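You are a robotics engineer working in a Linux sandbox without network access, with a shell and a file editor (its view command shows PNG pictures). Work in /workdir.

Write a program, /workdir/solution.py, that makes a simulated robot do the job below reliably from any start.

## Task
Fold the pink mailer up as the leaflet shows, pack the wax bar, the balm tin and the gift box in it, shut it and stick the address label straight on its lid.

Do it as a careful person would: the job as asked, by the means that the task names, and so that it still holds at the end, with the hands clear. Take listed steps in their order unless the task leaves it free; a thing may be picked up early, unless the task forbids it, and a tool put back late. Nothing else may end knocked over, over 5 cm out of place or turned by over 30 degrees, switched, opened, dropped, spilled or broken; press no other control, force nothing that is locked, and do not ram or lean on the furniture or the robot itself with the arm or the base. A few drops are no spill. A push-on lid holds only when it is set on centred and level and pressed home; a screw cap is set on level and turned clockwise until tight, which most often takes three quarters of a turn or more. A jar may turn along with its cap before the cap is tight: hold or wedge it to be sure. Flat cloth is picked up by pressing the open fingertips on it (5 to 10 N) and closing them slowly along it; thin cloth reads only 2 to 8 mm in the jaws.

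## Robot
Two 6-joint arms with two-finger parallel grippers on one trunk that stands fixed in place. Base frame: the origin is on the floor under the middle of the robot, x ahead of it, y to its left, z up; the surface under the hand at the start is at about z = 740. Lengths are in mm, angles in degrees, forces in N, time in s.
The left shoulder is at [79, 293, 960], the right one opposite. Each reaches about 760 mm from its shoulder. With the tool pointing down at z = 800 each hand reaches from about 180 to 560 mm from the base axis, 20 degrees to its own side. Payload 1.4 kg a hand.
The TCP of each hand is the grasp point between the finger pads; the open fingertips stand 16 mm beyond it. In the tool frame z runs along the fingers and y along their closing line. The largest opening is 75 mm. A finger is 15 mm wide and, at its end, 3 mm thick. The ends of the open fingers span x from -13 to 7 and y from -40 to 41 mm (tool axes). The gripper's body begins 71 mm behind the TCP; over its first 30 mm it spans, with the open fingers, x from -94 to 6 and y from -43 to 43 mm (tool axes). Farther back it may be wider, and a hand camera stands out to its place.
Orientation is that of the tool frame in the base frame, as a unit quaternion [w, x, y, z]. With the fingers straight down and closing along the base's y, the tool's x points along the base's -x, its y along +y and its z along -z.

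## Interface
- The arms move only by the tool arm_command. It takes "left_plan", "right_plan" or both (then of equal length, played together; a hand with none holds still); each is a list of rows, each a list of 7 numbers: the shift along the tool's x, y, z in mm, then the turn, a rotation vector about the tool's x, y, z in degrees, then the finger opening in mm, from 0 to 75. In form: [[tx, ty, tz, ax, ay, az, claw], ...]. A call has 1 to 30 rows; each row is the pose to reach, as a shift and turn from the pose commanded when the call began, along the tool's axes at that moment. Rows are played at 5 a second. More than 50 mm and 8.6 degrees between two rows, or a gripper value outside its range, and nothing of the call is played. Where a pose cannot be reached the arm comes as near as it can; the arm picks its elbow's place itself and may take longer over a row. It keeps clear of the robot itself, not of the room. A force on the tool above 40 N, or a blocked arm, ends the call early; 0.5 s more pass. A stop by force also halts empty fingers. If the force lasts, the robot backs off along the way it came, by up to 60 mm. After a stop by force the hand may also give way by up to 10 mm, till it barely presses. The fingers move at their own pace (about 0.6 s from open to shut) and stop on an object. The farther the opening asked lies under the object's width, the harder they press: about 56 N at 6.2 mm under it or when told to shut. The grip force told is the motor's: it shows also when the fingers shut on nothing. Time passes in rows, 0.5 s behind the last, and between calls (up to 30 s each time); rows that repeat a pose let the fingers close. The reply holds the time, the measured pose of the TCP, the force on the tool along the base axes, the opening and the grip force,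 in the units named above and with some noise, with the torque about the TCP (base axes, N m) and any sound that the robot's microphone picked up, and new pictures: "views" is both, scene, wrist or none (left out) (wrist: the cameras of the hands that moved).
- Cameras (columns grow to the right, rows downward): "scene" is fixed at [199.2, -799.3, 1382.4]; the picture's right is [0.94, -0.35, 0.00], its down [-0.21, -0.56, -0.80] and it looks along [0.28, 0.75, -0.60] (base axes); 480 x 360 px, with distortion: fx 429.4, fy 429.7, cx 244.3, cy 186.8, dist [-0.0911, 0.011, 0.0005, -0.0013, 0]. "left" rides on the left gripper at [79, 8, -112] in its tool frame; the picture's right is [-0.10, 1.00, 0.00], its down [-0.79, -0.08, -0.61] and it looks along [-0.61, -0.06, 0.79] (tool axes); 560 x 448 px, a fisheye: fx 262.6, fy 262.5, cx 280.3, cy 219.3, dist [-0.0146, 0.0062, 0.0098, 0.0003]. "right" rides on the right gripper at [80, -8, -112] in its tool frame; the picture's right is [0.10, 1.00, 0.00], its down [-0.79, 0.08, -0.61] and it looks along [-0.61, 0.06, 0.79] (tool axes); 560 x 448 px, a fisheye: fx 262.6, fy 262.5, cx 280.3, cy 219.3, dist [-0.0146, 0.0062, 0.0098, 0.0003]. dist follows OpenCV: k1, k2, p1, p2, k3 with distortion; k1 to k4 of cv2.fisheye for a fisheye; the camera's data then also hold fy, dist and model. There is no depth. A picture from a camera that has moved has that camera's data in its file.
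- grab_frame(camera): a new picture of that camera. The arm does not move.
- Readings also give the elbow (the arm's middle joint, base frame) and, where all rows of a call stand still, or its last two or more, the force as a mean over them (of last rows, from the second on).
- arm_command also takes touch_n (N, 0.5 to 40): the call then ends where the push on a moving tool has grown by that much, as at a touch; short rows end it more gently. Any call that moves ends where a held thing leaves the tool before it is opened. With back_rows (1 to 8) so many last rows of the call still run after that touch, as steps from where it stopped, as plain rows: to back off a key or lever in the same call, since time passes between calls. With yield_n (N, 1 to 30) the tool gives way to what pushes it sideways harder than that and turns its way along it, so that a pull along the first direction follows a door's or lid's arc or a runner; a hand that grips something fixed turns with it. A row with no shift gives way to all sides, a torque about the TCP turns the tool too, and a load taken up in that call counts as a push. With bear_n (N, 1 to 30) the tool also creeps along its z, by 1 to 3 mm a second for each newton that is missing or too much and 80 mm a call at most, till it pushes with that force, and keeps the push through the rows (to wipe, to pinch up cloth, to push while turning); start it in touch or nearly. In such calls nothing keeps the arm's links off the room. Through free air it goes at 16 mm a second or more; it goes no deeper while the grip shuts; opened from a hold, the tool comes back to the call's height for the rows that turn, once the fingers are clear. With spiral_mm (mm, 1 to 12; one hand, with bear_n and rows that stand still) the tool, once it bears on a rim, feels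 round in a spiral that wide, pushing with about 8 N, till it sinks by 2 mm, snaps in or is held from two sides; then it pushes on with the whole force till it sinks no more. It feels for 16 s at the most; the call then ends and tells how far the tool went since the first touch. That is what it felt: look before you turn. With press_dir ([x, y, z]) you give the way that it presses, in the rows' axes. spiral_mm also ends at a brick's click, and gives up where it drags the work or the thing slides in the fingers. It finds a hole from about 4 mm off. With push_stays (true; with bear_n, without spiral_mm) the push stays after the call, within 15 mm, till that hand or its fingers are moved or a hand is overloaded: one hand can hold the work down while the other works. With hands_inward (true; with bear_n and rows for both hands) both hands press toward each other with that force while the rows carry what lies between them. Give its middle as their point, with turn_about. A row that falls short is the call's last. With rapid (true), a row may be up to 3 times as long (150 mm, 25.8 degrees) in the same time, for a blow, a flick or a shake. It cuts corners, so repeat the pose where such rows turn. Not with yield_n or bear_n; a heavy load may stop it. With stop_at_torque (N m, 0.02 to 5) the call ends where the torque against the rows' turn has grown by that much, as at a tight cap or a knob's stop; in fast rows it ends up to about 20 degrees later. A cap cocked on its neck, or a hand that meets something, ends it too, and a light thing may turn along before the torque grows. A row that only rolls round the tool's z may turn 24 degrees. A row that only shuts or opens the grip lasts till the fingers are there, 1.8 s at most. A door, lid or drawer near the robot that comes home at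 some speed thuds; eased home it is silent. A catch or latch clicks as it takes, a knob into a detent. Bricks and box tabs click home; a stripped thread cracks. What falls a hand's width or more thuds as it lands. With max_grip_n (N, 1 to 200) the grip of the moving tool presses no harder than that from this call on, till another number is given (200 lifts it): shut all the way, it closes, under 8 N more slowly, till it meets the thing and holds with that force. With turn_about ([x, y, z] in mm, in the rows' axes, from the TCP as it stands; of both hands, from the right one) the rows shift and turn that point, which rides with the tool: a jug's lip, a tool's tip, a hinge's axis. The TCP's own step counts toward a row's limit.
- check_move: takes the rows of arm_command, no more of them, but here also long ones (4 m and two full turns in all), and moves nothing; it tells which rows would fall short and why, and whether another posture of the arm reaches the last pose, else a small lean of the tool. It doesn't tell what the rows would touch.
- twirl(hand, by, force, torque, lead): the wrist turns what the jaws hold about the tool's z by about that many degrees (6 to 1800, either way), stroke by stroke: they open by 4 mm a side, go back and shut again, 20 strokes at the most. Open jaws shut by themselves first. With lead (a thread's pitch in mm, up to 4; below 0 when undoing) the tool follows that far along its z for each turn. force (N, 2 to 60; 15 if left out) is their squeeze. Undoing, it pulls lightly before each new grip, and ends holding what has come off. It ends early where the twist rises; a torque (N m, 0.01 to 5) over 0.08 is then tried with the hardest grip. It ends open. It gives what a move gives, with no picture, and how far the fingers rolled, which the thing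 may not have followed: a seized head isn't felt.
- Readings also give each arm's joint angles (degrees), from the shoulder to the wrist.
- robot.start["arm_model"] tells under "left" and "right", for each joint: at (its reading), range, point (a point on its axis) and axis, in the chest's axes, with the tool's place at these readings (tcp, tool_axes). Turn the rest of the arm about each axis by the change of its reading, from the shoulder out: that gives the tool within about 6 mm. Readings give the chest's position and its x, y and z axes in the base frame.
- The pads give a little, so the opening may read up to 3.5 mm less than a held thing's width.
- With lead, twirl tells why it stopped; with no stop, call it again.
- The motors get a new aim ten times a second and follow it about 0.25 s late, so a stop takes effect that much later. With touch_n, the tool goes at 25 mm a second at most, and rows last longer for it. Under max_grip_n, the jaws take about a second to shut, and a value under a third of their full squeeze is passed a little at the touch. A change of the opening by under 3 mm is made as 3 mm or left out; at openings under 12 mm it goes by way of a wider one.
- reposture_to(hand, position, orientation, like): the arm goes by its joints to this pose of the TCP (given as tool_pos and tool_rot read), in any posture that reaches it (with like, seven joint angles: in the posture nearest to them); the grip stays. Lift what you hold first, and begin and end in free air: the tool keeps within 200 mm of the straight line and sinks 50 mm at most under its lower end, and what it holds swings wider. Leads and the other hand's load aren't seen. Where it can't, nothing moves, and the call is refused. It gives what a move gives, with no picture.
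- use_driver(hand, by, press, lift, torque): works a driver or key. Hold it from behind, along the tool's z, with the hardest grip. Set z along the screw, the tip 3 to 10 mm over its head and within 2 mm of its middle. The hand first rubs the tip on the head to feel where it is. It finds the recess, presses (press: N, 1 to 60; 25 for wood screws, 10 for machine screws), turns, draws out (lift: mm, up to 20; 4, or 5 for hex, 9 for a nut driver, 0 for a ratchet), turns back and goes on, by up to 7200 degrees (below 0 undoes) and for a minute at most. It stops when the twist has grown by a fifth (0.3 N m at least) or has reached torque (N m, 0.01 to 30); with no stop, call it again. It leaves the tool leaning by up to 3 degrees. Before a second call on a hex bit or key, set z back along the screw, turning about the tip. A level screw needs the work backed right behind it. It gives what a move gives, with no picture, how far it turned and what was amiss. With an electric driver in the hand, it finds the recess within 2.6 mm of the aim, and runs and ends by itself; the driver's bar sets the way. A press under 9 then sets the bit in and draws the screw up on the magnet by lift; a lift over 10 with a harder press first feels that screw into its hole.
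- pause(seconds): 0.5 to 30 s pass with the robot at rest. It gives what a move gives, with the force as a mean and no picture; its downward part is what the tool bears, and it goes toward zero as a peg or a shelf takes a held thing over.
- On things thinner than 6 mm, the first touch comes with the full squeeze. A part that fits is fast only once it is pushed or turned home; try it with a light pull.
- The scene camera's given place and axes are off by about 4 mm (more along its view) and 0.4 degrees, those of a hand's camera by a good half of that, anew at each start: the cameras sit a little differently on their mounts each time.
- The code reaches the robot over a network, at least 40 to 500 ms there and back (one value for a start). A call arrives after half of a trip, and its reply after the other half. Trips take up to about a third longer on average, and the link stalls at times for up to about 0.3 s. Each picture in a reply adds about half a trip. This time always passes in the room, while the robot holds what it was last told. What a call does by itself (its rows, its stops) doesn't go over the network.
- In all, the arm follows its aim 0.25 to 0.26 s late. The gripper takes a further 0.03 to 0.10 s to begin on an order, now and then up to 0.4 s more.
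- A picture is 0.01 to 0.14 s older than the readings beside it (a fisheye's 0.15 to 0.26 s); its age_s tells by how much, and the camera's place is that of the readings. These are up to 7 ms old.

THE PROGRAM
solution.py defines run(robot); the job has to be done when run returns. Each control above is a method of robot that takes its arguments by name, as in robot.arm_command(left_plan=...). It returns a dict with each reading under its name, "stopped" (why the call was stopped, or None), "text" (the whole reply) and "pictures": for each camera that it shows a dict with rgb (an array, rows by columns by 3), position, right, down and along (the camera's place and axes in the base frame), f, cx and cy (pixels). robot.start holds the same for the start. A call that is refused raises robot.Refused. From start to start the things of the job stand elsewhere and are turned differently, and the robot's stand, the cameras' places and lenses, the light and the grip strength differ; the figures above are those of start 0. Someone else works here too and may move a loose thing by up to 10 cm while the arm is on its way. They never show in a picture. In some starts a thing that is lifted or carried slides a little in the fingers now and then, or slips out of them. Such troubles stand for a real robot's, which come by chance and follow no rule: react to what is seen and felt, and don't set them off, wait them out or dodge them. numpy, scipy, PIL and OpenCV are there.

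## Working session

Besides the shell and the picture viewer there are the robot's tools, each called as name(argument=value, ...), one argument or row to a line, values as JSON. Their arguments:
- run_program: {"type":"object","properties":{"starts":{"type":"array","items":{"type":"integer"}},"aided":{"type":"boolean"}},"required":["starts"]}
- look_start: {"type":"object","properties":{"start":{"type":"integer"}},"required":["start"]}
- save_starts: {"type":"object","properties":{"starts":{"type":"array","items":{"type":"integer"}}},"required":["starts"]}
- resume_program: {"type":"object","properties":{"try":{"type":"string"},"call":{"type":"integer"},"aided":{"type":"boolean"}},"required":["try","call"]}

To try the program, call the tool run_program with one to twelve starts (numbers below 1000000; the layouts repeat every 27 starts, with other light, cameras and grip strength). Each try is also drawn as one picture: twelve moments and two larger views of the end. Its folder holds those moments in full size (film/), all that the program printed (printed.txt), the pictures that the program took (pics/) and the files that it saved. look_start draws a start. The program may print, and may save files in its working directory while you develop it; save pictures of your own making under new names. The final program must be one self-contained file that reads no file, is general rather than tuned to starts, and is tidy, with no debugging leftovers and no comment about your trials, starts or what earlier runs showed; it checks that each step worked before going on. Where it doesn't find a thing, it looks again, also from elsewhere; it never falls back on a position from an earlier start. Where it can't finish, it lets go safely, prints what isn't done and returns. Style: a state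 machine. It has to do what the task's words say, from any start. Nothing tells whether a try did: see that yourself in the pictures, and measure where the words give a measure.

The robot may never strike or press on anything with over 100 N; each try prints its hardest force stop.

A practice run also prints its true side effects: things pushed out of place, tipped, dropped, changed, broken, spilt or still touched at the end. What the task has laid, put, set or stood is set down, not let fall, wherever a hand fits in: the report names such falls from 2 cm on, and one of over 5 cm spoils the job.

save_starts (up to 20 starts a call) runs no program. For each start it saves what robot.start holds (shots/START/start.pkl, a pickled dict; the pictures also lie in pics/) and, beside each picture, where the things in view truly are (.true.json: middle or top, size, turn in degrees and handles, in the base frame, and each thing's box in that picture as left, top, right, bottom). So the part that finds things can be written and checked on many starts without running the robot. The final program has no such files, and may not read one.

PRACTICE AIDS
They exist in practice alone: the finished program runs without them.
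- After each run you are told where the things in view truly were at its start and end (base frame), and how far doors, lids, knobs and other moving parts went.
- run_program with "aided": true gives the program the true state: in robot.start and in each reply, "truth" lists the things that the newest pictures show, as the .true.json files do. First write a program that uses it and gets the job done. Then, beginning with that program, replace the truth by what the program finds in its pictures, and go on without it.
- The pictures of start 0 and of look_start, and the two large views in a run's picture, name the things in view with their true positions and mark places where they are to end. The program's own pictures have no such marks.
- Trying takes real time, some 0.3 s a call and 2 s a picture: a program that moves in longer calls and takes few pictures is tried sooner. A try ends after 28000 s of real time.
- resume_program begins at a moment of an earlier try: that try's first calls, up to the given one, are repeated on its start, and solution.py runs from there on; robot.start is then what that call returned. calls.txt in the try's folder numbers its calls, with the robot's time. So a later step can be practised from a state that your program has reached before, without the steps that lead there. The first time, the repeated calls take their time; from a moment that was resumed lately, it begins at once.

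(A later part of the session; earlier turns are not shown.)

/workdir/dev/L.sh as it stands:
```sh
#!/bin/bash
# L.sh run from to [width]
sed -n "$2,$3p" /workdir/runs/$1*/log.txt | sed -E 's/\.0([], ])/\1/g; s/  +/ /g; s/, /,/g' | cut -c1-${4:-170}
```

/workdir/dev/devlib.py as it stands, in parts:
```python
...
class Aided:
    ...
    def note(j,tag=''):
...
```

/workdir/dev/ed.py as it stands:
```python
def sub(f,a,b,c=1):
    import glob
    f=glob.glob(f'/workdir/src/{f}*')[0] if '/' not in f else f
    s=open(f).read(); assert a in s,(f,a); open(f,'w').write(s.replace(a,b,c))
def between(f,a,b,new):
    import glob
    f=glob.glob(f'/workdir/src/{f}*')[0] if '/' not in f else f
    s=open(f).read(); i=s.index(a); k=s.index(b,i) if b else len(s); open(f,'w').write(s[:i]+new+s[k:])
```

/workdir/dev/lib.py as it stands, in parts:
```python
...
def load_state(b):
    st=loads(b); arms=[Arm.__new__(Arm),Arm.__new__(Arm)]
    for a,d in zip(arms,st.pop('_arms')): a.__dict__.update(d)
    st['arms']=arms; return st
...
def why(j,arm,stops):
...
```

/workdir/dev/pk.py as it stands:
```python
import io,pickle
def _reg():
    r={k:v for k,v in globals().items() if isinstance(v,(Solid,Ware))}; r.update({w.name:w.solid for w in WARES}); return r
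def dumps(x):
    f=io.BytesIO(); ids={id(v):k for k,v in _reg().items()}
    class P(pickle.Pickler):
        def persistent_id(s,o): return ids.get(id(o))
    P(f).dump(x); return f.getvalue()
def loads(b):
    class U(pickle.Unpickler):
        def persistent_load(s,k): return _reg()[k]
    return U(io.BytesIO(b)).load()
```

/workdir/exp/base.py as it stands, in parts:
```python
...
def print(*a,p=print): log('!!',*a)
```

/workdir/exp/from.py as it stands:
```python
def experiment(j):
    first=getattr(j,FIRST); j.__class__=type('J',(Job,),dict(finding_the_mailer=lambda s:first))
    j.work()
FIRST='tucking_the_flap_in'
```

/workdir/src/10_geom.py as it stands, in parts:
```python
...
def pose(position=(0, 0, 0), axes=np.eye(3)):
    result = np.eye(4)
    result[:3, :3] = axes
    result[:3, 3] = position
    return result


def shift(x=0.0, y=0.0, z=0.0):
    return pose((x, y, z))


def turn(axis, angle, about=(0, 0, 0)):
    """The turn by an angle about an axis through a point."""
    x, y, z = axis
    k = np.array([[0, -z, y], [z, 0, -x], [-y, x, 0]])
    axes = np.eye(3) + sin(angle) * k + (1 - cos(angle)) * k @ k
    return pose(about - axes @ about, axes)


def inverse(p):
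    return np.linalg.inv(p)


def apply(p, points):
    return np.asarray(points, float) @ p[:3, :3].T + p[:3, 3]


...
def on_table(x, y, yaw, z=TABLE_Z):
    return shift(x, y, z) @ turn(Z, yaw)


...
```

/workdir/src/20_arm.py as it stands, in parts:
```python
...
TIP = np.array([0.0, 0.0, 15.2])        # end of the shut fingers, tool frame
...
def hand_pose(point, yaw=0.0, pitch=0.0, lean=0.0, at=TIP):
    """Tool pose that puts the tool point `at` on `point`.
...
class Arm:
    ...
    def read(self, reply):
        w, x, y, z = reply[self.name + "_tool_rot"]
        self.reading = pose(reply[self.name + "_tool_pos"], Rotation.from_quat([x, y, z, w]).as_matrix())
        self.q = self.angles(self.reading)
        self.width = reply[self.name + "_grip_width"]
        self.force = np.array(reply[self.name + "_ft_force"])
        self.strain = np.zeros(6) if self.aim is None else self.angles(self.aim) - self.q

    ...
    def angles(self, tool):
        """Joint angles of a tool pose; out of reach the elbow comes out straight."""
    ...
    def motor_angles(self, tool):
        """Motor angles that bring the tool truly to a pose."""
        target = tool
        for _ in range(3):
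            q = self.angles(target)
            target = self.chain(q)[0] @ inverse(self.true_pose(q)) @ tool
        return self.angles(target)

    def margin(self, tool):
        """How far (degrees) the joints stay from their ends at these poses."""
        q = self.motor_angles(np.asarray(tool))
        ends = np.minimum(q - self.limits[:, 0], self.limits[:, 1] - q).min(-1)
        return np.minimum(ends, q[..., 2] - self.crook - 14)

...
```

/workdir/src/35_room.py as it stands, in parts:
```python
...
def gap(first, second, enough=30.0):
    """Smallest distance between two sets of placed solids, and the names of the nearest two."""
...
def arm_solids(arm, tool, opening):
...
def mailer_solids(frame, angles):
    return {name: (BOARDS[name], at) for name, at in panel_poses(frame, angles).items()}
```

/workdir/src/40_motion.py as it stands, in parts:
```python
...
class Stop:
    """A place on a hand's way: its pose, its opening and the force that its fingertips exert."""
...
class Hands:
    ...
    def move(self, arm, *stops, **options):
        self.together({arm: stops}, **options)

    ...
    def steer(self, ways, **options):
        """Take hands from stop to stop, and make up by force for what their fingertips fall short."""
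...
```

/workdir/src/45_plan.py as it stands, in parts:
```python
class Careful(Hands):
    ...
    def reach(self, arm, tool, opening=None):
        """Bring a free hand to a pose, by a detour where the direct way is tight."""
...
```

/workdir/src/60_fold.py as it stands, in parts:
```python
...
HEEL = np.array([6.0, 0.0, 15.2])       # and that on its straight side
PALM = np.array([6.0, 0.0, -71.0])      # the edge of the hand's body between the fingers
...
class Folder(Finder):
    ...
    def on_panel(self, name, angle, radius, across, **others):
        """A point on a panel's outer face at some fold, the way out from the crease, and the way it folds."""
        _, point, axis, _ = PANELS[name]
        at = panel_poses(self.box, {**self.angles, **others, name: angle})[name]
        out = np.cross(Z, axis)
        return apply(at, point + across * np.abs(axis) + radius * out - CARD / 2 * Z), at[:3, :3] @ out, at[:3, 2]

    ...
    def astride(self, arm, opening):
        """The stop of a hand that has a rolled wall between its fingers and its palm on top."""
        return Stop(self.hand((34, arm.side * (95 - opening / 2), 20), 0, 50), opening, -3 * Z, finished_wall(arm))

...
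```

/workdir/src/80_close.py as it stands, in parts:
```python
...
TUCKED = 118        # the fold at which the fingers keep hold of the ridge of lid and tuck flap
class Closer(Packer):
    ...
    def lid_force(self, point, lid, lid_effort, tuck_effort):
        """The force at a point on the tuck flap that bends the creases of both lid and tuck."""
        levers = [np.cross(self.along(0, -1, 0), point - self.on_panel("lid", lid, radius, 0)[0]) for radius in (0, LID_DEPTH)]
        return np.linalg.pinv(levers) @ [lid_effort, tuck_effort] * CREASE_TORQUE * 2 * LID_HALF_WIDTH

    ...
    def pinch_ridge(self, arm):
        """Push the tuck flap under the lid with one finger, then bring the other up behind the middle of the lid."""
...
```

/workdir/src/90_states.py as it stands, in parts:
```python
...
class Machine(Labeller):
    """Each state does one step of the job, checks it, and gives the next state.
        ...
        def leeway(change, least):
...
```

resume_program(
  try="089_start0",
  call=425,
  aided=true,
)

```text
start 0: the program ran to its end; ended at 1130 s after 42 calls; force stops 0; side effects: order box lid is still touched; order box flap is still touched; picture: runs/093_start0/film.png
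truly, at the start (base frame, mm): pink mailer middle [362.0, -96.0, 741.0], turned -73.0 degrees; wax bar middle [435.0, 245.0, 753.0], turned -79.0 degrees; pink mailer inside top [366.0, -95.0, 743.0], turned -73.0 degrees; balm tin middle [350.0, 224.0, 753.0], turned -68.0 degrees; gift box middle [521.0, 266.0, 753.0], turned -72.0 degrees; address label middle [431.0, -420.0, 815.0], turned -54.0 degrees; pink mailer left inner wall middle [303.0, 92.0, 741.0], turned to 0.0 degrees (shut 90.0, open 0.0); order tray middle [435.0, 245.0, 744.0], turned -76.0 degrees; pink mailer left wall top middle [313.0, 58.0, 741.0], turned to 0.0 degrees (shut 90.0, open 0.0); pink mailer front wall middle [277.0, -123.0, 741.0], turned to 0.0 degrees (shut 90.0, open 0.0); pink mailer left back ear middle [411.0, 40.0, 741.0], turned to 0.0 degrees (shut 90.0, open 0.0); pink mailer left outer wall middle [324.0, 24.0, 741.0], turned to -0.0 degrees (shut 90.0, open 0.0); pink mailer right front ear middle [313.0, -232.0, 741.0], turned to -0.0 degrees (shut 90.0, open 0.0); pink mailer right outer wall middle [400.0, -216.0, 741.0], turned to -0.0 degrees (shut 90.0, open 0.0); pink mailer left lid wing middle [499.0, 58.0, 741.0], turned to 0.0 degrees (shut 90.0, open 0.0); pink mailer right wall top middle [410.0, -251.0, 741.0], turned to 0.0 degrees (shut 90.0, open 0.0)
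truly, at the end (base frame, mm): pink mailer middle [498.0, 18.0, 784.0], turned -76.0 degrees; wax bar middle [479.0, 17.0, 777.0], turned 14.0 degrees; pink mailer inside top [500.0, 19.0, 788.0], turned -76.0 degrees; balm tin middle [459.0, 64.0, 769.0], turned -110.0 degrees; gift box middle [484.0, -37.0, 769.0], turned -166.0 degrees; address label middle [431.0, -420.0, 815.0], turned -54.0 degrees; pink mailer lid middle [433.0, 2.0, 879.0], turned to 27.8 degrees (shut 90.0, open 0.0); pink mailer tuck flap middle [373.0, -12.0, 862.0], turned to 84.9 degrees (shut 90.0, open 0.0); pink mailer right lid wing middle [447.0, -79.0, 856.0], turned to 88.4 degrees (shut 90.0, open 0.0); pink mailer back wall middle [509.0, 21.0, 847.0], turned to 91.2 degrees (shut 90.0, open 0.0); pink mailer left lid wing middle [409.0, 81.0, 856.0], turned to 90.4 degrees (shut 90.0, open 0.0); pink mailer front wall middle [438.0, 4.0, 762.0], turned to 89.3 degrees (shut 90.0, open 0.0); pink mailer right wall top middle [471.0, -81.0, 826.0], turned to 89.5 degrees (shut 90.0, open 0.0); pink mailer left wall top middle [429.0, 94.0, 826.0], turned to 87.6 degrees (shut 90.0, open 0.0); pink mailer right outer wall middle [496.0, -78.0, 805.0], turned to 89.6 degrees (shut 90.0, open 0.0); pink mailer right front ear middle [476.0, -80.0, 780.0], turned to 89.5 degrees (shut 90.0, open 0.0)
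truly, parts that move: pink mailer left inner wall turns from 90 (shut) to 0 (open) degrees: 0 at the start, 0 to 91.7 on the way, 91.7 at the end; pink mailer left wall top turns from 90 (shut) to 0 (open) degrees: 0 at the start, 0 to 88.8 on the way, 87.6 at the end; pink mailer front wall turns from 90 (shut) to 0 (open) degrees: 0 at the start, 0 to 91.2 on the way, 89.3 at the end; pink mailer left back ear turns from 90 (shut) to 0 (open) degrees: 0 at the start, 0 to 0 on the way, 0 at the end; pink mailer left outer wall turns from 90 (shut) to 0 (open) degrees: -0 at the start, -0 to 89.9 on the way, 89.6 at the end; pink mailer right front ear turns from 90 (shut) to 0 (open) degrees: -0 at the start, -0 to 89.5 on the way, 89.5 at the end; pink mailer right outer wall turns from 90 (shut) to 0 (open) degrees: -0 at the start, -0 to 89.6 on the way, 89.6 at the end; pink mailer left lid wing turns from 90 (shut) to 0 (open) degrees: 0 at the start, 0 to 90.6 on the way, 90.4 at the end
```

```bash
cd /workdir && dev/L.sh 093 8 70 200
```

```text
[431] ('steer',[0.8,-0.1,-2.4]) lid=6 | r (53,12,115) (2,3,-1) F(0,1,6) w75
 ! 432 stopped in row 14 (right hand): the held thing left the tool; the commanded pose is now the measured one
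[435] pinched [441,-7,741] 0 0 lid=-8 tuck=130 | r (66,14,128) (17,1,6) F(-1,0,-2) w50
[441] seen (458,-19,-12) [ 30.1 -8.9 -12.4] sh0.90 front=90/90 back=90/90 lid=5/-9 tuck=113/130 LFE=90 LBE=90 LW=89/90 LO=90/90 LT=90/88 LI=90/92 RFE=90 RBE=90 RW=96/88 RO=90 RT=90/90 RI=90
[442] lower [442,-16,742] 0 0 back=89.6 lid=15 tuck=136 RT=90 RI=90 | l (-81,148,176) (0,-1,1) F(0,0,-2) w75 r (7,20,102) (15,-12,16) F(-1,-2,8) w50
[444] seen (454,-22,-11) [ 20.1 -5.4 -10.5] sh0.93 lid=36/15 tuck=114/136 LW=96/90 RW=85/88
[445] lower [468,-5,741] 6 0 front=90.5 back=90.9 lid=51 tuck=123 | r (12,32,73) (18,-3,21) F(-1,-3,11) w49
 ware balm (-21,52,12) 0
 ware gift (-15,-50,12) 0
[447] seen (470,-4,5) [ 9.5 0.6 -0.6] sh0.87 lid=51/51 tuck=109/123 LW=105/90 RW=94/88
[448] lower |
[450] seen (460,-4,6) [-0.2 1.6 0.4] sh0.94 tuck=113/123 LW=98/90 RW=89/88
[451] lower [493,15,758] 9 18 front=91.2 tuck=128 | r (20,24,95) (17,7,59) F(-7,-3,19) w48
 ware wax (-20,2,23) 18
 ware balm (-25,52,22) 18
 ware gift (-18,-50,24) 18
[453] seen (489,0,18) [ 20.5 -13.4 10.4] sh0.87 lid=59/50 tuck=59/128 LW=98/90
 ! 454 stopped in row 4 (right hand): the held thing left the tool; the commanded pose is now the measured one
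[457] lower [509,23,771] 10 31 front=88.6 | r (-4,29,99) (14,7,72) F(-9,-1,18) w47
 ware balm (-31,51,25) 31
 ware gift (-28,-51,25) 31
[459] seen (495,8,14) [ 23.3 -10.9 6.9] sh0.87 lid=63/50 tuck=24/126 LW=98/90 RW=83/88
!! Trouble while tucking the flap in: the tuck stands at 24 degrees.
!! Not done: tucking the flap in,and the steps after it.
 ! 462 right hand out of reach,approached as far as the arm can: row 5 (row 5: the arm would meet the robot's body; short by 7 mm and 1 degrees)
== mark None 467 t 1130.2
== mark end 467 t 1130.2
real 204.6 cpu 22.31 pics 12
```

```bash
cd /workdir && dev/L.sh 093 2 8 260; sed -n 18,191p src/20_arm.py | grep -n "def compliance" -B2 -A32
```

```text
[428] ('steer',[0.5,0,-2.7]) [442,-7,741] 1 0 front=89.5 back=90.1 lid=7 tuck=79 LFE=90 LW=91 LO=90 LT=89 LI=92 RW=88 | l (-25,85,54) (1,-3,-1) F(0,-1,10) w9 r (50,2,181) (-1,2,-5) F(-3,-1,1) w75
 ware wax (-16,2,12) 0
 ware balm (-18,51,12) 0
 ware gift (-12,-48,12) 0
[429] ('steer',[0.9,-0.4,-2.9]) lid=15 tuck=89 | r (48,-7,162) (7,-7,-6) F(-3,-1,2) w75
[430] ('steer',[0.8,0.1,-3.1]) tuck=122 | r (59,9,138) (4,0,-5) F(-2,-1,2) w75
[431] ('steer',[0.8,-0.1,-2.4]) lid=6 | r (53,12,115) (2,3,-1) F(0,1,6) w75
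118-        return np.degrees(tips[..., 1:, :3] - tips[..., :1, :3]) / 10
119-
120:    def compliance(self):
121-        """How far (mm) the fingertips give for each newton."""
122-        levers = self.levers(self.q)
123-        return np.radians(1000) * levers.T @ (levers * ((1 + self.FLEX) / self.STIFFNESS)[:, None])
124-
125-    def true_pose(self, q, sense=0.0, errors=None):
126-        e = self.errors if errors is None else errors
127-        bent = q + e[:6] - self.PLAY * sense
128-        bent[..., 1:5] += e[6:10] * self.load(q)
129-        return pose(self.base) @ nudge(np.r_[e[10:15], 0]) @ pose(-self.base) @ self.chain(bent)[0]
130-
131-    def motor_angles(self, tool):
132-        """Motor angles that bring the tool truly to a pose."""
133-        target = tool
134-        for _ in range(3):
135-            q = self.angles(target)
136-            target = self.chain(q)[0] @ inverse(self.true_pose(q)) @ tool
137-        return self.angles(target)
138-
139-    def margin(self, tool):
140-        """How far (degrees) the joints stay from their ends at these poses."""
141-        q = self.motor_angles(np.asarray(tool))
142-        ends = np.minimum(q - self.limits[:, 0], self.limits[:, 1] - q).min(-1)
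143-        return np.minimum(ends, q[..., 2] - self.crook - 14)
144-
145-    @property
146-    def slack(self):
147-        return np.clip(self.strain / self.friction(self.q), -1, 1)
148-
149-    @property
150-    def tool(self):
151-        """Where the tool truly is."""
152-        loaded = self.strain - self.slack * self.friction(self.q)
```

```bash
cd /workdir && cat src/45_plan.py | sed -n 1,72p; cat dev/dd.sh; sed -n 1,200p dev/build.py | head -40
```

```text
class Careful(Hands):
    """Chooses among ways by how clear they keep of the room, the mailer and the other arm."""

    AMPLE = 12.0

    def __init__(self, robot):
        super().__init__(robot)
        self.box = None         # the mailer's frame
        self.angles = {}        # its folds
        self.things = {}        # placed solids of what else is on the table

    def other(self, arm):
        return self.left if arm is self.right else self.right

    def leeway(self, arm, stops, beat=-np.inf):
        """The least room (mm) at any of the stops; the search ends once it is down to `beat`."""
        other, least = self.other(arm), self.AMPLE
        for margin in arm.margin([stop.tool for stop in stops]):
            least = min(least, 3 * (margin - 3))
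        partner = arm_solids(other, other.goal, other.opening)
        opening, angles = arm.opening, dict(self.angles)
        for stop in stops:
            if least <= beat:
                break
            opening = opening if stop.opening is None else stop.opening
            angles.update(stop.angles)
            solids, boards = arm_solids(arm, stop.tool, opening), mailer_solids(self.box, angles)
            fingers = {name: solids.pop(name) for name in list(solids) if name.startswith(("tip", "finger"))}
            standing = {name: board for name, board in boards.items()
                        if name not in stop.angles and apply(board[1], board[0].middle)[2] > TABLE_Z + 5}
            least = gap({**solids, **fingers}, {**partner, **PLATFORM}, least + 8)[0] - 8
            least = gap(solids, {**boards, **TABLE, **self.things}, least)[0]
            least = gap(fingers, {**standing, **self.things}, least - 6)[0] + 6
        return least

    def roomiest(self, arm, way, *choices, least=-5.0):
        """The choices, preferred ones first, for which way(*choice) leaves the most room."""
        best, most = None, -np.inf
        for choice in itertools.product(*choices):
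            room = self.leeway(arm, way(*choice), most + 1)
            if room > most + 1:
                best, most = choice, room
        if most < least:
            raise NoRoom(f"there is no room for the {arm.name} hand")
        return best

    def reach(self, arm, tool, opening=None):
        """Bring a free hand to a pose, by a detour where the direct way is tight."""
        opening = arm.opening if opening is None else opening

        def corners(rise, back, out):
            aside = shift(-back, arm.side * out, rise)
            return [self.reachable(arm, aside @ end) for end in (arm.goal, tool) if rise or back or out] + [tool]

        def way(*detour):
            qs = [arm.wanted, *arm.motor_angles(np.array(corners(*detour)))]
            return [Stop(arm.true_pose(a + (b - a) * part), opening) for a, b in zip(qs, qs[1:])
                    for part in steps(0, 1, 1 / (np.abs((b - a) / [4, 5, 6, 8, 10, 15]).max() + 1e-6))]

        least = min(self.leeway(arm, [Stop(arm.goal, opening)]), 0) - 5
        for corner in corners(*self.roomiest(arm, way, (0, 60, 130), (0, 60), (0, 80), least=least)):
            self.swing({arm: corner}, {arm: opening})

    def reachable(self, arm, tool, about=TIP, margin=8.0):
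        """The pose, with the fingers swung away from the shoulder as far as the reach asks."""
        point = apply(tool, about)
        axis = unit(np.cross(point - arm.base, Z))
        options = np.array([turn(axis, angle, point) @ tool for angle in range(0, 60, 2)])
        return options[np.argmax(np.minimum(arm.margin(options), margin) - 0.3 * np.arange(len(options)))]

#!/bin/bash
/workdir/dev/d.sh "$@" | grep -v "^astride" | sed -E 's/ +/ /g; s/\. /,/g; s/\.\]/]/; s/ place //' | tr -d '\n' | sed 's/=====/\n/g'
#!/usr/bin/env python3
# build.py experiment.py [run mark]
import sys,glob,base64,zlib,pickle,io
src=''.join(open(f).read() for f in sorted(glob.glob('/workdir/src/*.py')))
res=None
if len(sys.argv)>2:
    if sys.argv[3].isdigit():
        sys.path.insert(0,'/workdir/dev'); import lib
        p=[p for p in pickle.load(open(glob.glob(f'/workdir/runs/{sys.argv[2]}*/pics.pkl')[0],'rb')) if p['n']==int(sys.argv[3])][0]
        b=lib.dumps((p['n'],lib.loads(p['state']),p['truth'],p['ang']))
    else: b=open(glob.glob(f'/workdir/runs/{sys.argv[2]}*/state_{sys.argv[3]}.pkl')[0],'rb').read()
    res=base64.b64encode(zlib.compress(b)).decode(); U=type('U',(pickle.Unpickler,),dict(persistent_load=lambda s,k:k)); print('resume at call',U(io.BytesIO(b)).load()[0])
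open('/workdir/solution.py','w').write(src+''.join(open('/workdir/'+f).read() for f in ('dev/pk.py','dev/devlib.py','exp/base.py'))+f'RESUME={res!r}\n'+open(sys.argv[1]).read())
compile(open('/workdir/solution.py').read(),'solution.py','exec')
```

```bash
cd /workdir && cat dev/lib.py | head -30; cat dev/d.sh; cat > dev/t40.py <<'EOF'
import sys; sys.path.insert(0,'dev'); import lib
from lib import *
n,j,*_=lib.loads(open('runs/089_start0/state_tucking_the_flap_in.pkl','rb').read())
arm=j.right
for bx,by in ((435,-6),(410,-6),(385,-6),(360,-6),(410,-60),(410,40)):
  j.box=on_table(bx,by,0)
  for lean in (-12,-20,-30):
    row=[]
    for pitch in (20,30,38,46,54):
        point=j.on_panel("tuck",118,41,-5,lid=14)[0]
        att=turn(-Y,lean)@hand_pose((0,0,0),90,pitch,0,HEEL+37*Y)
        t=pose(point,j.box[:3,:3])@att
        row.append(int(arm.margin(t)))
    print(bx,by,lean,row,arm.motor_angles(t).round())
print(arm.limits.T)
EOF
python3 dev/t40.py
```

```text
import glob,pickle,sys,os
os.environ.update(OMP_NUM_THREADS='1',OPENBLAS_NUM_THREADS='1')
exec(''.join(open(f).read() for f in sorted(glob.glob('/workdir/src/*.py'))))
exec(open('/workdir/dev/pk.py').read())
np.set_printoptions(precision=1,suppress=True,linewidth=200)
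log=print
def load_state(b):
    st=loads(b); arms=[Arm.__new__(Arm),Arm.__new__(Arm)]
    for a,d in zip(arms,st.pop('_arms')): a.__dict__.update(d)
    st['arms']=arms; return st
def pics(run): return pickle.load(open(glob.glob(f'/workdir/runs/{run}*/pics.pkl')[0],'rb'))
def view_of(p):
    st=load_state(p['state']); v=View(p['pic'])
    if p['cam']!='scene':
        a=st['arms'][p['cam']=='right']; v.pose=v.reckoned=a.tool@a.true_mount; v.arm=a; v.opening=a.width; v.q=a.q; v.slack=a.slack
    return v,st
def draw_solids(im,v,solids,col,s=1):
    for n,(so,at) in solids.items():
        p=apply(at,so.points); k=apply(inverse(v.pose),p)[:,2]>5
        if k.sum()<3: continue
        h=cv2.convexHull(((v.project(p[k])+.5)*s-.5).astype(np.float32)); cv2.polylines(im,[np.round(h).astype(np.int32)],True,col,1,cv2.LINE_AA)
def bright(v,s=1,g=.6): return cv2.resize((255*(v.rgb/255)**g).astype(np.uint8),None,fx=s,fy=s,interpolation=cv2.INTER_CUBIC)
def save(ims,cols=3,f='/workdir/v/a.png'):
    h=max(i.shape[0] for i in ims); w=max(i.shape[1] for i in ims); W=np.zeros((h*-(-len(ims)//cols),w*min(cols,len(ims)),3),np.uint8)
    for k,i in enumerate(ims): W[h*(k//cols):h*(k//cols)+i.shape[0],w*(k%cols):w*(k%cols)+i.shape[1]]=i
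    cv2.imwrite(f,W[...,::-1])
def why(j,arm,stops):
    an=dict(j.angles); op=arm.opening; o=j.other(arm); out=[]
    for i,s in enumerate(stops):
        an.update(s.angles); op=op if s.opening is None else s.opening; S=arm_solids(arm,s.tool,op); M=mailer_solids(j.box,an); F={k:S.pop(k) for k in list(S) if k[:3] in('tip','fin')}
#!/bin/bash
cd /workdir; python3 dev/dry.py exp/dryfull.py "$@" 2>&1 | cut -c1-140 | grep -v "^gripped\|^down\|^over\|nix/store\|~~\|\^^\|\[\]$"Traceback (most recent call last):
  File "/workdir/dev/t40.py", line 4, in <module>
    arm=j.right
        ^^^^^^^
AttributeError: 'dict' object has no attribute 'right'
```

```bash
cd /workdir && tail -n +31 dev/lib.py; cat >> dev/lib.py <<'EOF'
def job_at(run,mark):
    n,st,truth,ang=loads(open(glob.glob(f'/workdir/runs/{run}*/state_{mark}.pkl')[0],'rb').read())
    j=Machine.__new__(Machine); j.__dict__.update(load_state(dumps(st))); j.left,j.right=j.arms; return j
EOF
sed -i "s/^n,j.*/j=job_at('089','tucking_the_flap_in')/" dev/t40.py; python3 dev/t40.py
```

```text
        q=arm.motor_angles(s.tool); e=np.r_[np.minimum(q-arm.limits[:,0],arm.limits[:,1]-q),q[2]-arm.crook-14]
        g1=gap({**S,**F},{**{'o '+k:v for k,v in arm_solids(o,o.goal,o.opening).items()},**PLATFORM}); g2=gap(S,{**M,**TABLE,**j.things}); g3=gap(F,{**{k:v for k,v in M.items() if k not in s.angles and apply(v[1],v[0].middle)[2]>745},**j.things})
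        out+=[(round(3*(e.min()-3)),'joint',int(e.argmin()),i),(round(g1[0]-8),*g1[1:],i),(round(g2[0]),*g2[1:],i),(round(g3[0]+6),*g3[1:],i)]
    seen={}
    for x in sorted(out,key=lambda x:x[0]): seen.setdefault(x[1:3],x)
    return [x for x in seen.values() if x[0]<12][:3]
Arm.held={}
Arm.holding=False
435 -6 -12 [-14, 9, 25, 36, 35] [ 22.  42.  75.  41.  37. -55.]
435 -6 -20 [-14, -14, 3, 22, 32] [ 21.  49.  64.  52.  34. -55.]
435 -6 -30 [-16, -14, -14, -14, 19] [ 20.  60.  47.  68.  30. -56.]
410 -6 -12 [5, 21, 32, 42, 35] [ 23.  37.  84.  35.  37. -53.]
410 -6 -20 [-14, 6, 19, 30, 32] [ 22.  43.  75.  45.  34. -53.]
410 -6 -30 [-15, -14, -7, 14, 28] [ 21.  52.  63.  59.  30. -54.]
385 -6 -12 [15, 27, 37, 42, 35] [ 24.  32.  93.  30.  38. -51.]
385 -6 -20 [0, 15, 26, 36, 32] [ 23.  38.  85.  39.  34. -51.]
385 -6 -30 [-15, -5, 10, 23, 28] [ 22.  46.  74.  52.  30. -52.]
360 -6 -12 [21, 32, 41, 43, 36] [ 26.  27. 101.  25.  38. -48.]
360 -6 -20 [9, 22, 32, 39, 32] [ 25.  32.  94.  34.  35. -48.]
360 -6 -30 [-14, 7, 18, 29, 28] [ 24.  40.  85.  45.  31. -49.]
410 -60 -12 [13, 22, 29, 36, 33] [ 16.  35.  86.  44.  36. -64.]
410 -60 -20 [-3, 9, 17, 25, 31] [ 16.  42.  77.  55.  34. -65.]
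410 -60 -30 [-19, -16, 0, 9, 18] [ 15.  51.  64.  69.  31. -66.]
410 40 -12 [-14, 11, 28, 41, 37] [ 28.  40.  80.  30.  39. -45.]
410 40 -20 [-14, -14, 11, 29, 33] [ 27.  46.  71.  39.  36. -44.]
410 40 -30 [-14, -14, -14, 10, 28] [ 26.  54.  59.  52.  31. -44.]
[[-148.  -88.    2.  -88.    2. -118.]
 [ 173.  118.  175.   88.  178.  118.]]
```

```bash
cd /workdir && cat > /tmp/e.py <<'EOF'
exec(open('dev/ed.py').read())
between('80','    def pinch_ridge','    def with_ridge','''    def pinch_ridge(self, arm):
        """Push the tuck flap under the lid with one finger, then bring the other up behind the middle of the lid."""
        def stop(lean, pitch, part, opening=74):
            angle, tilt = tuck + part * (TUCKED - tuck), lid + part * (14 - lid)
            point = self.on_panel("tuck", angle, 41, arm.side * 16, lid=tilt)[0]
            attitude = turn(Y, part * lean) @ hand_pose((0, 0, 0), -arm.side * 90, pitch, 0, HEEL - arm.side * opening / 2 * Y)
            return Stop(pose(point, self.box[:3, :3]) @ attitude, opening,
                        min(0.3 + part, 1) * self.lid_force(point, tilt, 0.6, 1) * (part > 0), {"lid": tilt, "tuck": angle})

        def way(lean, pitch):
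            return [stop(lean, pitch, part) for part in np.linspace(0, 1, 5)] + [stop(lean, pitch, 1, 37 + lean / 2)]

        lid, tuck = self.angles["lid"], self.angles["tuck"]
        first, *pushing, astride = way(*self.roomiest(arm, way, (26, 20, 12), (44, 49, 54)))
        self.reach(arm, shift(z=35) @ first.tool, 74)
        self.move(arm, first, stride=8)
        self.steer({arm: pushing})
        self.move(arm, *[Stop(astride.tool, astride.opening, arm.push)] * 4, stride=3, max_grip_n=25)
        self.angles.update(lid=18, tuck=TUCKED)
        self.note('pinched')

''')
EOF
python3 /tmp/e.py; cat > dev/t40.py <<'EOF'
import sys; sys.path.insert(0,'dev'); import lib
from lib import *
j=job_at('089','tucking_the_flap_in')
class Done(Exception): pass
def roomiest(arm,way,*ch,**k):
    for c in itertools.product(*ch): print(c,round(j.leeway(arm,way(*c))),why(j,arm,way(*c)))
    raise Done
j.roomiest=roomiest
try: j.pinch_ridge(j.right)
except Done: pass
EOF
python3 dev/t40.py
```

```text
(26, 44) 2 [(2, 'joint', 6, 4)]
(26, 49) 10 [(10, 'plate', 'lid', 4)]
(26, 54) 6 [(6, 'plate', 'lid', 4)]
(20, 44) 12 []
(20, 49) 11 [(11, 'plate', 'lid', 4)]
(20, 54) 8 [(8, 'plate', 'lid', 4), (9, 'plate', 'tuck', 5)]
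(12, 44) 12 []
(12, 49) 12 []
(12, 54) 11 [(11, 'plate', 'lid', 4)]
```

```bash
cd /workdir && sed -i 's/(26, 20, 12), (44, 49, 54)/(24, 18, 12), (48, 44, 52)/' src/80_close.py; python3 dev/t40.py | head -1; python3 dev/build.py exp/from.py 089 tucking_the_flap_in
```

```text
(24, 48) 11 [(11, 'plate', 'lid', 5)]
resume at call 425
```

resume_program(
  try="089_start0",
  call=425,
  aided=true,
)

```text
start 0: the program ran to its end; ended at 1141 s after 56 calls; force stops 0; side effects: none; picture: runs/094_start0/film.png
truly, at the start (base frame, mm): pink mailer middle [362.0, -96.0, 741.0], turned -73.0 degrees; wax bar middle [435.0, 245.0, 753.0], turned -79.0 degrees; pink mailer inside top [366.0, -95.0, 743.0], turned -73.0 degrees; balm tin middle [350.0, 224.0, 753.0], turned -68.0 degrees; gift box middle [521.0, 266.0, 753.0], turned -72.0 degrees; address label middle [431.0, -420.0, 815.0], turned -54.0 degrees; pink mailer left inner wall middle [303.0, 92.0, 741.0], turned to 0.0 degrees (shut 90.0, open 0.0); order tray middle [435.0, 245.0, 744.0], turned -76.0 degrees; pink mailer left wall top middle [313.0, 58.0, 741.0], turned to 0.0 degrees (shut 90.0, open 0.0); pink mailer front wall middle [277.0, -123.0, 741.0], turned to 0.0 degrees (shut 90.0, open 0.0); pink mailer left back ear middle [411.0, 40.0, 741.0], turned to 0.0 degrees (shut 90.0, open 0.0); pink mailer left outer wall middle [324.0, 24.0, 741.0], turned to -0.0 degrees (shut 90.0, open 0.0); pink mailer right front ear middle [313.0, -232.0, 741.0], turned to -0.0 degrees (shut 90.0, open 0.0); pink mailer right outer wall middle [400.0, -216.0, 741.0], turned to -0.0 degrees (shut 90.0, open 0.0); pink mailer left lid wing middle [499.0, 58.0, 741.0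], turned to 0.0 degrees (shut 90.0, open 0.0); pink mailer right wall top middle [410.0, -251.0, 741.0], turned to 0.0 degrees (shut 90.0, open 0.0)
truly, at the end (base frame, mm): pink mailer middle [440.0, -20.0, 741.0], turned -93.0 degrees; wax bar middle [424.0, -18.0, 752.0], turned -5.0 degrees; pink mailer inside top [444.0, -20.0, 743.0], turned -93.0 degrees; balm tin middle [423.0, 32.0, 752.0], turned -139.0 degrees; gift box middle [425.0, -69.0, 752.0], turned 175.0 degrees; address label middle [431.0, -420.0, 815.0], turned -54.0 degrees; pink mailer tuck flap middle [442.0, -20.0, 905.0], turned to 93.8 degrees (shut 90.0, open 0.0); pink mailer lid middle [482.0, -22.0, 860.0], turned to 12.6 degrees (shut 90.0, open 0.0); pink mailer right lid wing middle [455.0, -104.0, 855.0], turned to 88.4 degrees (shut 90.0, open 0.0); pink mailer left lid wing middle [463.0, 61.0, 855.0], turned to 90.4 degrees (shut 90.0, open 0.0); pink mailer left wall top middle [444.0, 70.0, 807.0], turned to 87.7 degrees (shut 90.0, open 0.0); pink mailer right wall top middle [435.0, -110.0, 807.0], turned to 89.5 degrees (shut 90.0, open 0.0); pink mailer left outer wall middle [444.0, 73.0, 774.0], turned to 89.6 degrees (shut 90.0, open 0.0); pink mailer left inner wall middle [444.0, 66.0, 775.0], turned to 91.7 degrees (shut 90.0, open 0.0); pink mailer right inner wall middle [435.0, -106.0, 775.0], turned to 89.9 degrees (shut 90.0, open 0.0); pink mailer back wall middle [496.0, -23.0, 774.0], turned to 90.8 degrees (shut 90.0, open 0.0)
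truly, parts that move: pink mailer left inner wall turns from 90 (shut) to 0 (open) degrees: 0 at the start, 0 to 91.7 on the way, 91.7 at the end; pink mailer left wall top turns from 90 (shut) to 0 (open) degrees: 0 at the start, 0 to 88.8 on the way, 87.7 at the end; pink mailer front wall turns from 90 (shut) to 0 (open) degrees: 0 at the start, 0 to 89.6 on the way, 89.6 at the end; pink mailer left back ear turns from 90 (shut) to 0 (open) degrees: 0 at the start, 0 to 0 on the way, 0 at the end; pink mailer left outer wall turns from 90 (shut) to 0 (open) degrees: -0 at the start, -0 to 89.9 on the way, 89.6 at the end; pink mailer right front ear turns from 90 (shut) to 0 (open) degrees: -0 at the start, -0 to -0 on the way, -0 at the end; pink mailer right outer wall turns from 90 (shut) to 0 (open) degrees: -0 at the start, -0 to 89.6 on the way, 89.6 at the end; pink mailer left lid wing turns from 90 (shut) to 0 (open) degrees: 0 at the start, 0 to 90.6 on the way, 90.4 at the end
```

```bash
cd /workdir && dev/L.sh 094 6 70 200
```

```text
 ware gift (-12,-48,12) 0
[429] ('steer',[0.9,-0.2,-2.8]) lid=13 tuck=76 | r (45,-12,172) (4,-1,3) F(-2,0,4) w75
[430] ('steer',[1.1,-0,-3.9]) | r (38,-7,167) (1,5,16) F(-3,0,7) w75
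[431] ('steer',[1.5,-0,-5.8]) | r (43,-9,165) (9,2,30) F(-1,-2,13) w75
[432] pinched lid=21 tuck=115 RT=90 | r (22,-8,140) (-1,4,0) F(3,3,3) w48
[438] seen (437,-9,1) [ 2.9 -1.4 0.2] sh0.99 front=90/90 back=90/91 lid=23/21 tuck=118/115 LFE=90 LBE=90 LW=93/91 LO=90 LT=90/88 LI=90 RFE=90 RBE=90/90 RW=89/88 RO=90/90 RT=90/90 RI=90/90
[439] lower [443,-11,741] 1 0 lid=38 tuck=118 RO=90 RI=90 | l (-26,153,176) (1,0,1) F(1,-1,-1) w75 r (-8,-10,120) (-3,-1,0) F(1,1,3) w48
[441] seen (433,-11,1) [-2.7 0.4 -0.1] sh0.99 lid=39/38 tuck=67/118
[442] lower back=91 tuck=122 | r (-2,-8,120) (-1,-1,0) F(0,1,2) w45
[444] seen (433,-11,1) [-2.3 0.4 -0. ] sh0.99 tuck=71/122
[445] lower tuck=127 | r (-1,-9,120) (1,-2,0) F(1,1,4) w42
[447] seen (433,-12,1) [-2.3 -0.2 0. ] sh0.98 tuck=74/127
[448] lower tuck=131 | r (0,-7,120) (1,-1,-1) F(1,1,3) w40
[450] seen (433,-11,1) [-2.2 0.5 -0.1] sh0.98 tuck=76/131
[451] lower tuck=136 | r (2,-8,120) (3,-1,0) F(0,2,3) w36
[453] seen (433,-11,1) [-2.2 0.4 -0.1] sh0.98 tuck=76/136
[454] lower [442,-11,741] 1 0 tuck=140 | r (3,-7,120) (4,0,0) F(1,1,3) w33
[456] seen (432,-11,1) [-2.4 0.7 -0. ] sh0.98 tuck=78/140
[457] lower lid=35 tuck=144 | r (6,-8,121) (6,-1,0) F(1,1,3) w31
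[459] seen (432,-12,1) [-2.3 0.3 0.2] sh0.98 tuck=78/144
 ! 460 stopped in row 1 (right hand): the held thing left the tool; the commanded pose is now the measured one
[463] lower lid=32 tuck=147 | r (9,-7,124) (10,0,4) F(0,1,3) w27
[465] seen (432,-11,1) [-2.4 1. 0.1] sh0.98 lid=33/32 tuck=75/147
 ! 466 stopped in row 2 (right hand): the held thing left the tool; the commanded pose is now the measured one
[469] lower tuck=151 | r (12,-7,125) (12,0,5) F(0,0,4) w25
[471] seen (432,-11,0) [-2.6 0.9 0. ] sh0.98 tuck=78/151
 ! 472 stopped in row 2 (right hand): the held thing left the tool; the commanded pose is now the measured one
[475] lower lid=27 tuck=155 | r (17,-7,127) (17,0,6) F(0,-1,4) w22
[477] seen (432,-11,1) [-2.2 0.7 0.1] sh0.98 lid=29/27 tuck=78/155
!! Trouble while tucking the flap in: the lid stands at 29 degrees.
!! Not done: tucking the flap in,and the steps after it.
== mark None 481 t 1141.4
== mark end 481 t 1141.4
real 214.09 cpu 39.23 pics 22
```

```bash
cd /workdir && cat dev/t32.py | head -30; grep -n "^43[01]" runs/094_start0/calls.txt | cut -c1-400; sed -n 1,185p src/37_track.py
```

```text
exec(open('/workdir/dev/lib.py').read())
ims=[]
for a in sys.argv[1:]:
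    run,i=a.split(':'); P=pics(run); i=int(i); v,st=view_of(P[i]); arm=v.arm; (name,(so,held)),=arm.held.items(); w=[w for w in WARES if w.name==name][0]
    solids=[at for n,at in arm_solids(arm,arm.tool,arm.width).items() if n not in ("camera","wrist","wrist motor",name)]
    S=Sight(v,solids); s=2; im=bright(v,s,.8)
    at,share=fit_outline([S],w.colour,w.coloured,arm.tool@held,(5,1,2,0,4,0)); print(name,difference(arm.tool@held,at),share,arm.errors[15:],arm.width)
    t=P[i]['truth'][name]; tr=st['gauge']@on_table(*t['centre'][:2],t['yaw'],t['centre'][2]-9); print(t['size'])
    draw_solids(im,v,{'w':(so,at)},(255,255,0),s); draw_solids(im,v,{'w':(so,tr)},(255,0,0),s)
    ims.append(im[130:560,330:830])
save(ims,3)
430:430 1059.6 s arm_command
431:431 1062.0 s arm_command


# ---------------------------------------------------------------- seeing how the mailer stands

def _panel_map():
    """The number of the panel at each half millimetre of the blank."""
    grid = np.stack(np.meshgrid(*[np.arange(-300, 300, 0.5) + 0.25] * 2, indexing="ij"), -1)
    return sum(inside(panel[3], grid) * (i + 1) for i, panel in enumerate(PANELS.values())).astype(np.int8) - 1


PANEL_MAP = _panel_map()
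RIM = np.vstack([edge_samples(panel[3]) for panel in PANELS.values()])
RIM_PANEL = np.hstack([[i] * len(edge_samples(panel[3])) for i, panel in enumerate(PANELS.values())])


def stacked(frame, angles):
    return np.array(list(panel_poses(frame, angles).values()))


def resting_angles(name):
    """The angles at which a fold may be found."""
    return np.arange(-48 if name == "lid" else 0, 77 if name.endswith("outer") else 109, 4)


def ramp(values, low, high):
    return np.clip((values - low) / (high - low), 0, 1)


def nearness(view, solids):
    """For each pixel, how far off the nearest of the solids is."""
    result = np.full(view.light.shape, 1e4, np.float32)
    clouds = [apply(inverse(view.pose) @ at, solid.points) for solid, at in solids]
    for cloud in sorted(clouds, key=lambda cloud: -np.linalg.norm(cloud, axis=1).min()):
        ahead = cloud[cloud[:, 2] > 0]
        if len(ahead) > 2:
            cv2.fillConvexPoly(result, cv2.convexHull(view.lens(ahead).astype(np.int32)), np.linalg.norm(cloud, axis=1).min())
    return cv2.erode(result, np.ones((7, 7)))


class Sight:
    """A view, made ready to be compared with the mailer's panels."""

    STRIDE = 3

    def __init__(self, view, obstacles):
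        self.view, self.free = view, nearness(view, obstacles)
        red, green, blue = np.moveaxis(cv2.GaussianBlur(view.rgb, (0, 0), 0.7), -1, 0)
        self.card = (ramp((red + blue - 2 * green) / (red + green + blue + 30), 0.03, 0.08)
                     * ramp((blue - green) / (red + 10), -0.14, -0.08) * ramp(red - blue, 0, 10) * ramp(red, 40, 60))
        self.other = (1 - self.card) * ramp(view.light, 45, 65)
        self.shade = np.log(view.light + 15)
        pixels = np.argwhere((self.free > 120)[::self.STRIDE, ::self.STRIDE])[:, ::-1] * self.STRIDE
        votes = sample(self.card - self.other, pixels, 0)
        self.pixels, self.votes = pixels[votes != 0], votes[votes != 0] * self.STRIDE**2
        self.rays = view.rays(self.pixels) @ view.pose[:3, :3]
        self.reach = sample(self.free, self.pixels, 0)

    def disregard(self, solids):
        self.free = np.minimum(self.free, nearness(self.view, solids))
        self.reach = sample(self.free, self.pixels, 0)

    def depths(self, poses, rays):
        """How far off the rays (in the camera's frame) meet each panel."""
        cameras = (inverse(poses) @ self.view.pose).astype(np.float32)
        origin, way = cameras[:, :3, 3:], cameras[:, :3, :3] @ rays.T.astype(np.float32)
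        depth = (CARD * (origin[:, 2] > CARD / 2) - origin[:, 2]) / (way[:, 2] + 1e-9)
        i, j = np.clip(2 * (origin[:, :2] + depth[:, None] * way[:, :2]) + 600, 0, 1199).astype(int).transpose(1, 0, 2)
        return np.where((depth > 0) & (PANEL_MAP[i, j] == np.arange(len(poses))[:, None]), depth, 1e5)

    def covered(self, poses):
        return self.votes[self.depths(poses, self.rays).min(0) < self.reach]

    def rim(self, poses):
        """Points, tangents and outward directions of the rims of the faces that are turned to the camera."""
        rim = RIM.copy()
        rim[:, 0, 2] = CARD * ((inverse(poses) @ self.view.pose)[RIM_PANEL, 2, 3] > CARD / 2)
        points, along, outward = np.moveaxis(rim @ poses[RIM_PANEL, :3, :3].transpose(0, 2, 1), 1, 0)
        return points + poses[RIM_PANEL, :3, 3], along, outward

    def edges(self, poses, reach):
        """The rim points that should show: their numbers, where an edge was found, its normal and clarity, their length."""
        view, (points, along, outward) = self.view, self.rim(poses)
        local = apply(inverse(view.pose), points)
        distance, ray = np.linalg.norm(local, axis=1), unit(local)
        aside = unit(np.cross(ray, along @ view.pose[:3, :3]))
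        slant = (aside * (outward @ view.pose[:3, :3])).sum(1)
        within, beyond = [self.depths(poses, unit(ray + k * aside * np.sign(slant)[:, None])) for k in (-0.012, 0.012)]
        pixels, normals = edge_normals(view, points, along, outward)
        neighbours = np.r_[distance, np.inf][cKDTree(pixels).query(pixels, 12, distance_upper_bound=5)[1]]
        which = np.flatnonzero((within.argmin(0) == RIM_PANEL) & (within.min(0) < 1e4) & (distance > 70)
                               & (neighbours.min(1) > distance - 25)
                               & (beyond.min(0) > distance + 6 + 0.02 * distance / (np.abs(slant) + 0.01))
                               & (distance < sample(self.free, pixels, 0)) & (ray[:, 2] > 0.55))
        pixels, normals = pixels[which], normals[which]
        line = across(pixels, normals, reach)
        card = sample(self.card, line, 0)
        ending = np.maximum(fall(sample(view.pink, line)), 0) / 0.07
        shading = np.abs(fall(sample(self.shade, line))) / 0.22
        shading *= np.where(beyond.min(0)[which, None] < 1e4, reach < 7, 1 - card[:, 10:])
        offset, clarity = strongest(np.hypot(ending, shading) * card[:, :-10])
        length = np.linalg.norm(view.project((points + 4 * along)[which]) - pixels, axis=1)
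        return which, pixels + normals * offset[:, None], normals, clarity, np.minimum(length, 6)

    def score(self, poses):
        """How well the picture bears the panels out, as an area in pixels."""
        *_, clarity, length = self.edges(poses, 2.5)
        return self.covered(poses).sum() + 5 * length @ (ramp(clarity, 0.25, 0.75) - 0.55)


class Tracker:
    """Fits the mailer's place and folds to pictures, beginning with what is expected."""

    def __init__(self, sights, box, angles, locked):
        self.sights, self.box, self.angles = sights, box, dict(angles)
        self.expected = {name: angles.get(name, 0.0) for name in PANELS if name not in ("floor", *locked)}

    def overlap(self, box):
        return sum(sight.covered(stacked(box, self.angles)).sum() for sight in self.sights)

    def share(self):
        """The share of card in what should show card."""
        votes = np.hstack([sight.covered(stacked(self.box, self.angles)) for sight in self.sights])
        return votes[votes > 0].sum() / (np.abs(votes).sum() + 100)

    def slide(self, *sizes):
        moves = [shift(x) for x in (-1, 1)] + [shift(y=y) for y in (-1, 1)] + [turn(Z, a) for a in (-0.5, 0.5)]
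        best = self.overlap(self.box)
        for size in sizes:
            for _ in range(8):
                options = [self.box @ np.linalg.matrix_power(move, size) for move in moves]
                scores = [self.overlap(box) for box in options]
                if max(scores) <= best:
                    break
                best, self.box = max(scores), options[np.argmax(scores)]

    def swing(self, name, options):
        def merit(angle):
            poses = stacked(self.box, {**self.angles, name: angle})
            sunk = TABLE_Z - self.sights[0].rim(poses)[0][:, 2].min()
            return (sum(sight.score(poses) for sight in self.sights) - 100 * max(sunk - 4, 0)
                    - min(5 * abs(angle - self.expected[name]), 250))

        self.angles[name] = max(options, key=merit)

    def refine(self, reach):
        """Least squares on the edges; each camera may be a little off, too."""
        names, found = list(self.expected), []
        for sight in self.sights:
            which, pixels, normals, clarity, length = sight.edges(stacked(self.box, self.angles), reach)
            found.append((which, pixels, normals * (np.sqrt(length / 4) * ramp(clarity, 0.35, 0.8))[:, None]))

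        def misses(x):
            self.box = on_table(*x[:3])
            self.angles.update(zip(names, x[3:]))
            poses, parts = stacked(self.box, self.angles), []
            for sight, six, (which, pixels, normals) in zip(self.sights, x[3 + len(names):].reshape(-1, 6), found):
                sight.view.pose = sight.view.reckoned @ nudge(six)
                parts.append(((sight.view.project(sight.rim(poses)[0][which]) - pixels) * normals).sum(1))
            return np.hstack(parts) / (0.6 + 0.25 * reach)

        start = np.r_[self.box[:2, 3], heading(self.box), [self.angles.get(name, 0.0) for name in names],
                      np.ravel([difference(sight.view.reckoned, sight.view.pose) for sight in self.sights])]
        folds = [self.expected[name] if abs(angle - self.expected[name]) < 6 else angle for name, angle in zip(names, start[3:])]
        mean = np.r_[start[:3], folds, np.zeros(6 * len(self.sights))]
        spread = np.r_[10, 10, 4, [4 if abs(angle) > 3 else 0.5 for angle in folds],
                       np.ravel([np.repeat((1.0, 0.25), 3) * (3 if sight.view.arm.holding else 1) for sight in self.sights])]
        misses(settle(misses, start, mean, spread, 0.7, 2)[0])

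    def fit(self, unsure):
        self.slide(*((24, 12, 6, 3) if self.share() < 0.85 else (6, 3)))
        for name in self.expected:
            if name in unsure:
                self.swing(name, resting_angles(name))
        self.slide(3)
        for reach in (8, 5):
            self.refine(reach)
        for name in self.expected:
            angle = self.angles[name]
            if name in unsure:
                self.swing(name, np.r_[angle, resting_angles(name)])
            elif abs(angle) > 3:
                self.swing(name, angle + np.r_[0, -12:13:6])
        for reach in (5, 3, 2.5):
            self.refine(reach)
        return self
```

```bash
cd /workdir && cat > /tmp/e.py <<'EOF'
exec(open('dev/ed.py').read())
sub('37','''    return np.arange(-48 if name == "lid" else 0, 77 if name.endswith("outer") else 109, 4)''','''    return np.arange(-48 if name == "lid" else 0, 77 if name.endswith("outer") else 141 if name == "tuck" else 109, 4)''')
EOF
python3 /tmp/e.py; cat > dev/t40.py <<'EOF'
import sys; sys.path.insert(0,'dev'); import lib
from lib import *
j=job_at('089','tucking_the_flap_in')
class Done(Exception): pass
def roomiest(arm,way,*ch,**k):
    S=way(24,48)
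    for s,e in ((S[2],(4,-1,3)),(S[3],(1,5,16)),(S[4],(9,2,30))):
        t=shift(*e)@s.tool
        print(apply(inverse(j.box)@t,np.array([TIP,HEEL+37*Y,HEEL-37*Y,PALM])), arm.motor_angles(s.tool))
        A=arm_solids(arm,t,74); M={**mailer_solids(j.box,{**j.angles,'lid':13,'tuck':76}),**{'o '+k:v for k,v in arm_solids(j.left,j.left.tool,9).items()}}
        print(sorted((round(gap({k:v},M)[0]),*gap({k:v},M)[1:]) for k,v in A.items() if gap({k:v},M)[0]<25))
    raise Done
j.roomiest=roomiest
try: j.pinch_ridge(j.right)
except Done: pass
EOF
python3 dev/t40.py; sed -n 1,200p dev/devlib.py | grep -n "def note" -A28 | cut -c1-220
```

```text
[[ 45.4 -13.  171.9]
 [  8.3 -17.  175.2]
 [ 80.7 -17.  159.8]
 [ 56.5 -81.1 223.9]] [ 22.1  45.2  60.6  57.5  41.9 -59.1]
[(0, 'tip 1', 'tuck'), (18, 'finger 1', 'tuck')]
[[ 37.2  -7.  167.4]
 [  0.6 -11.  174.6]
 [ 71.  -11.  151.8]
 [ 53.6 -75.1 218.1]] [ 21.7  50.6  55.7  62.8  39.7 -59.3]
[(-1, 'tip 1', 'tuck'), (17, 'finger 1', 'tuck')]
[[ 43.3 -10.1 165.1]
 [  7.6 -14.1 176. ]
 [ 75.3 -14.1 145.9]
 [ 64.9 -78.1 213.7]] [ 21.1  57.9  47.2  70.3  37.5 -60. ]
[(0, 'tip 1', 'tuck'), (18, 'finger 1', 'tuck')]
97:    def note(j,tag=''):
98-        tag=I(tag) if isinstance(tag,tuple) and not isinstance(tag[0],str) else tag
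99-        r=j.robot; B=inverse(j.box); last=_LAST.setdefault('ang',{}); ch=[k for k in PANELS if k in r.fresh and abs(r.ang[k]-last.get(k,0))>(.35 if k in('front','back') else 2)]; last.update({k:r.ang[k] for k in ch})
100-        m=r.truth.get('pink mailer',{}); m=(m.get('centre'),m.get('yaw',-90)+90,m.get('tilt'))
101-        log(f'[{r.n}]',tag,*(m if m!=_LAST.get('m') else ()),' '.join(f'{short(k)}={r.ang[k]:.{int(k in ("front","back"))}f}' for k in ch),'|',
102-            *[x for a in j.arms if moved(a) for x in (a.name[0],I(apply(B@a.tool,TIP)),I(apply(B@a.tool,TIP)-apply(B@a.goal,TIP)),'F'+I(B[:3,:3]@a.force),f'w{a.width:.0f}')]); _LAST['m']=m
103-        for w in WARES:
104-            t=r.truth.get(w.name)
105-            if t and m[0] is not None:
106-                p=apply(inverse(on_table(*m[0][:2],m[1])),t['centre'])
107-                if np.abs(p[:2]).max()<80 and p[2]<30 and np.abs(p-_LAST.get(w.name,999)).max()>2.5: _LAST[w.name]=p; log('      ware',w.name[:4],I(p),t['tilt'])
108-def I(v): return '('+','.join(str(int(round(x))) for x in v)+')'
109-def true_box(seen,angles):
110-    P=panel_poses(pose(),angles); a=[];b=[]
111-    for k,t in seen.items():
112-        _,p,ax,o=PANELS[k]; p=p.copy()
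113-        if 'ear' in k: p[0]=89*np.sign(o[0,0])
114-        if 'wing' in k: p[0]=175
115-        a.append(apply(P[k],p)[:2]); b.append(t['pivot'][:2])
116-    a,b=np.array(a)@[1,1j],np.array(b)@[1,1j]; w=np.sum((b-b.mean())*np.conj(a-a.mean())); w/=abs(w); c=b.mean()-w*a.mean()
117-    return on_table(c.real,c.imag,np.angle(w,deg=True))
118-def why(j,arm,stops):
119-    an=dict(j.angles); op=arm.opening; o=j.other(arm); out=[]
120-    for i,s in enumerate(stops):
121-        an.update(s.angles); op=op if s.opening is None else s.opening; S=arm_solids(arm,s.tool,op); M=mailer_solids(j.box,an); F={k:S.pop(k) for k in list(S) if k[:3] in('tip','fin')}
122-        q=arm.motor_angles(s.tool); e=np.r_[np.minimum(q-arm.limits[:,0],arm.limits[:,1]-q),q[2]-arm.crook-14]
123-        g1=gap({**S,**F},{**{'o '+k:v for k,v in arm_solids(o,o.goal,o.opening).items()},**PLATFORM}); g2=gap(S,{**M,**TABLE,**j.things}); g3=gap(F,{**{k:v for k,v in M.items() if k not in s.angles and apply(v[1],v[0
124-        out+=[(round(3*(e.min()-3)),'joint',int(e.argmin()),i),(round(g1[0]-8),*g1[1:],i),(round(g2[0]),*g2[1:],i),(round(g3[0]+6),*g3[1:],i)]
125-    seen={}
```

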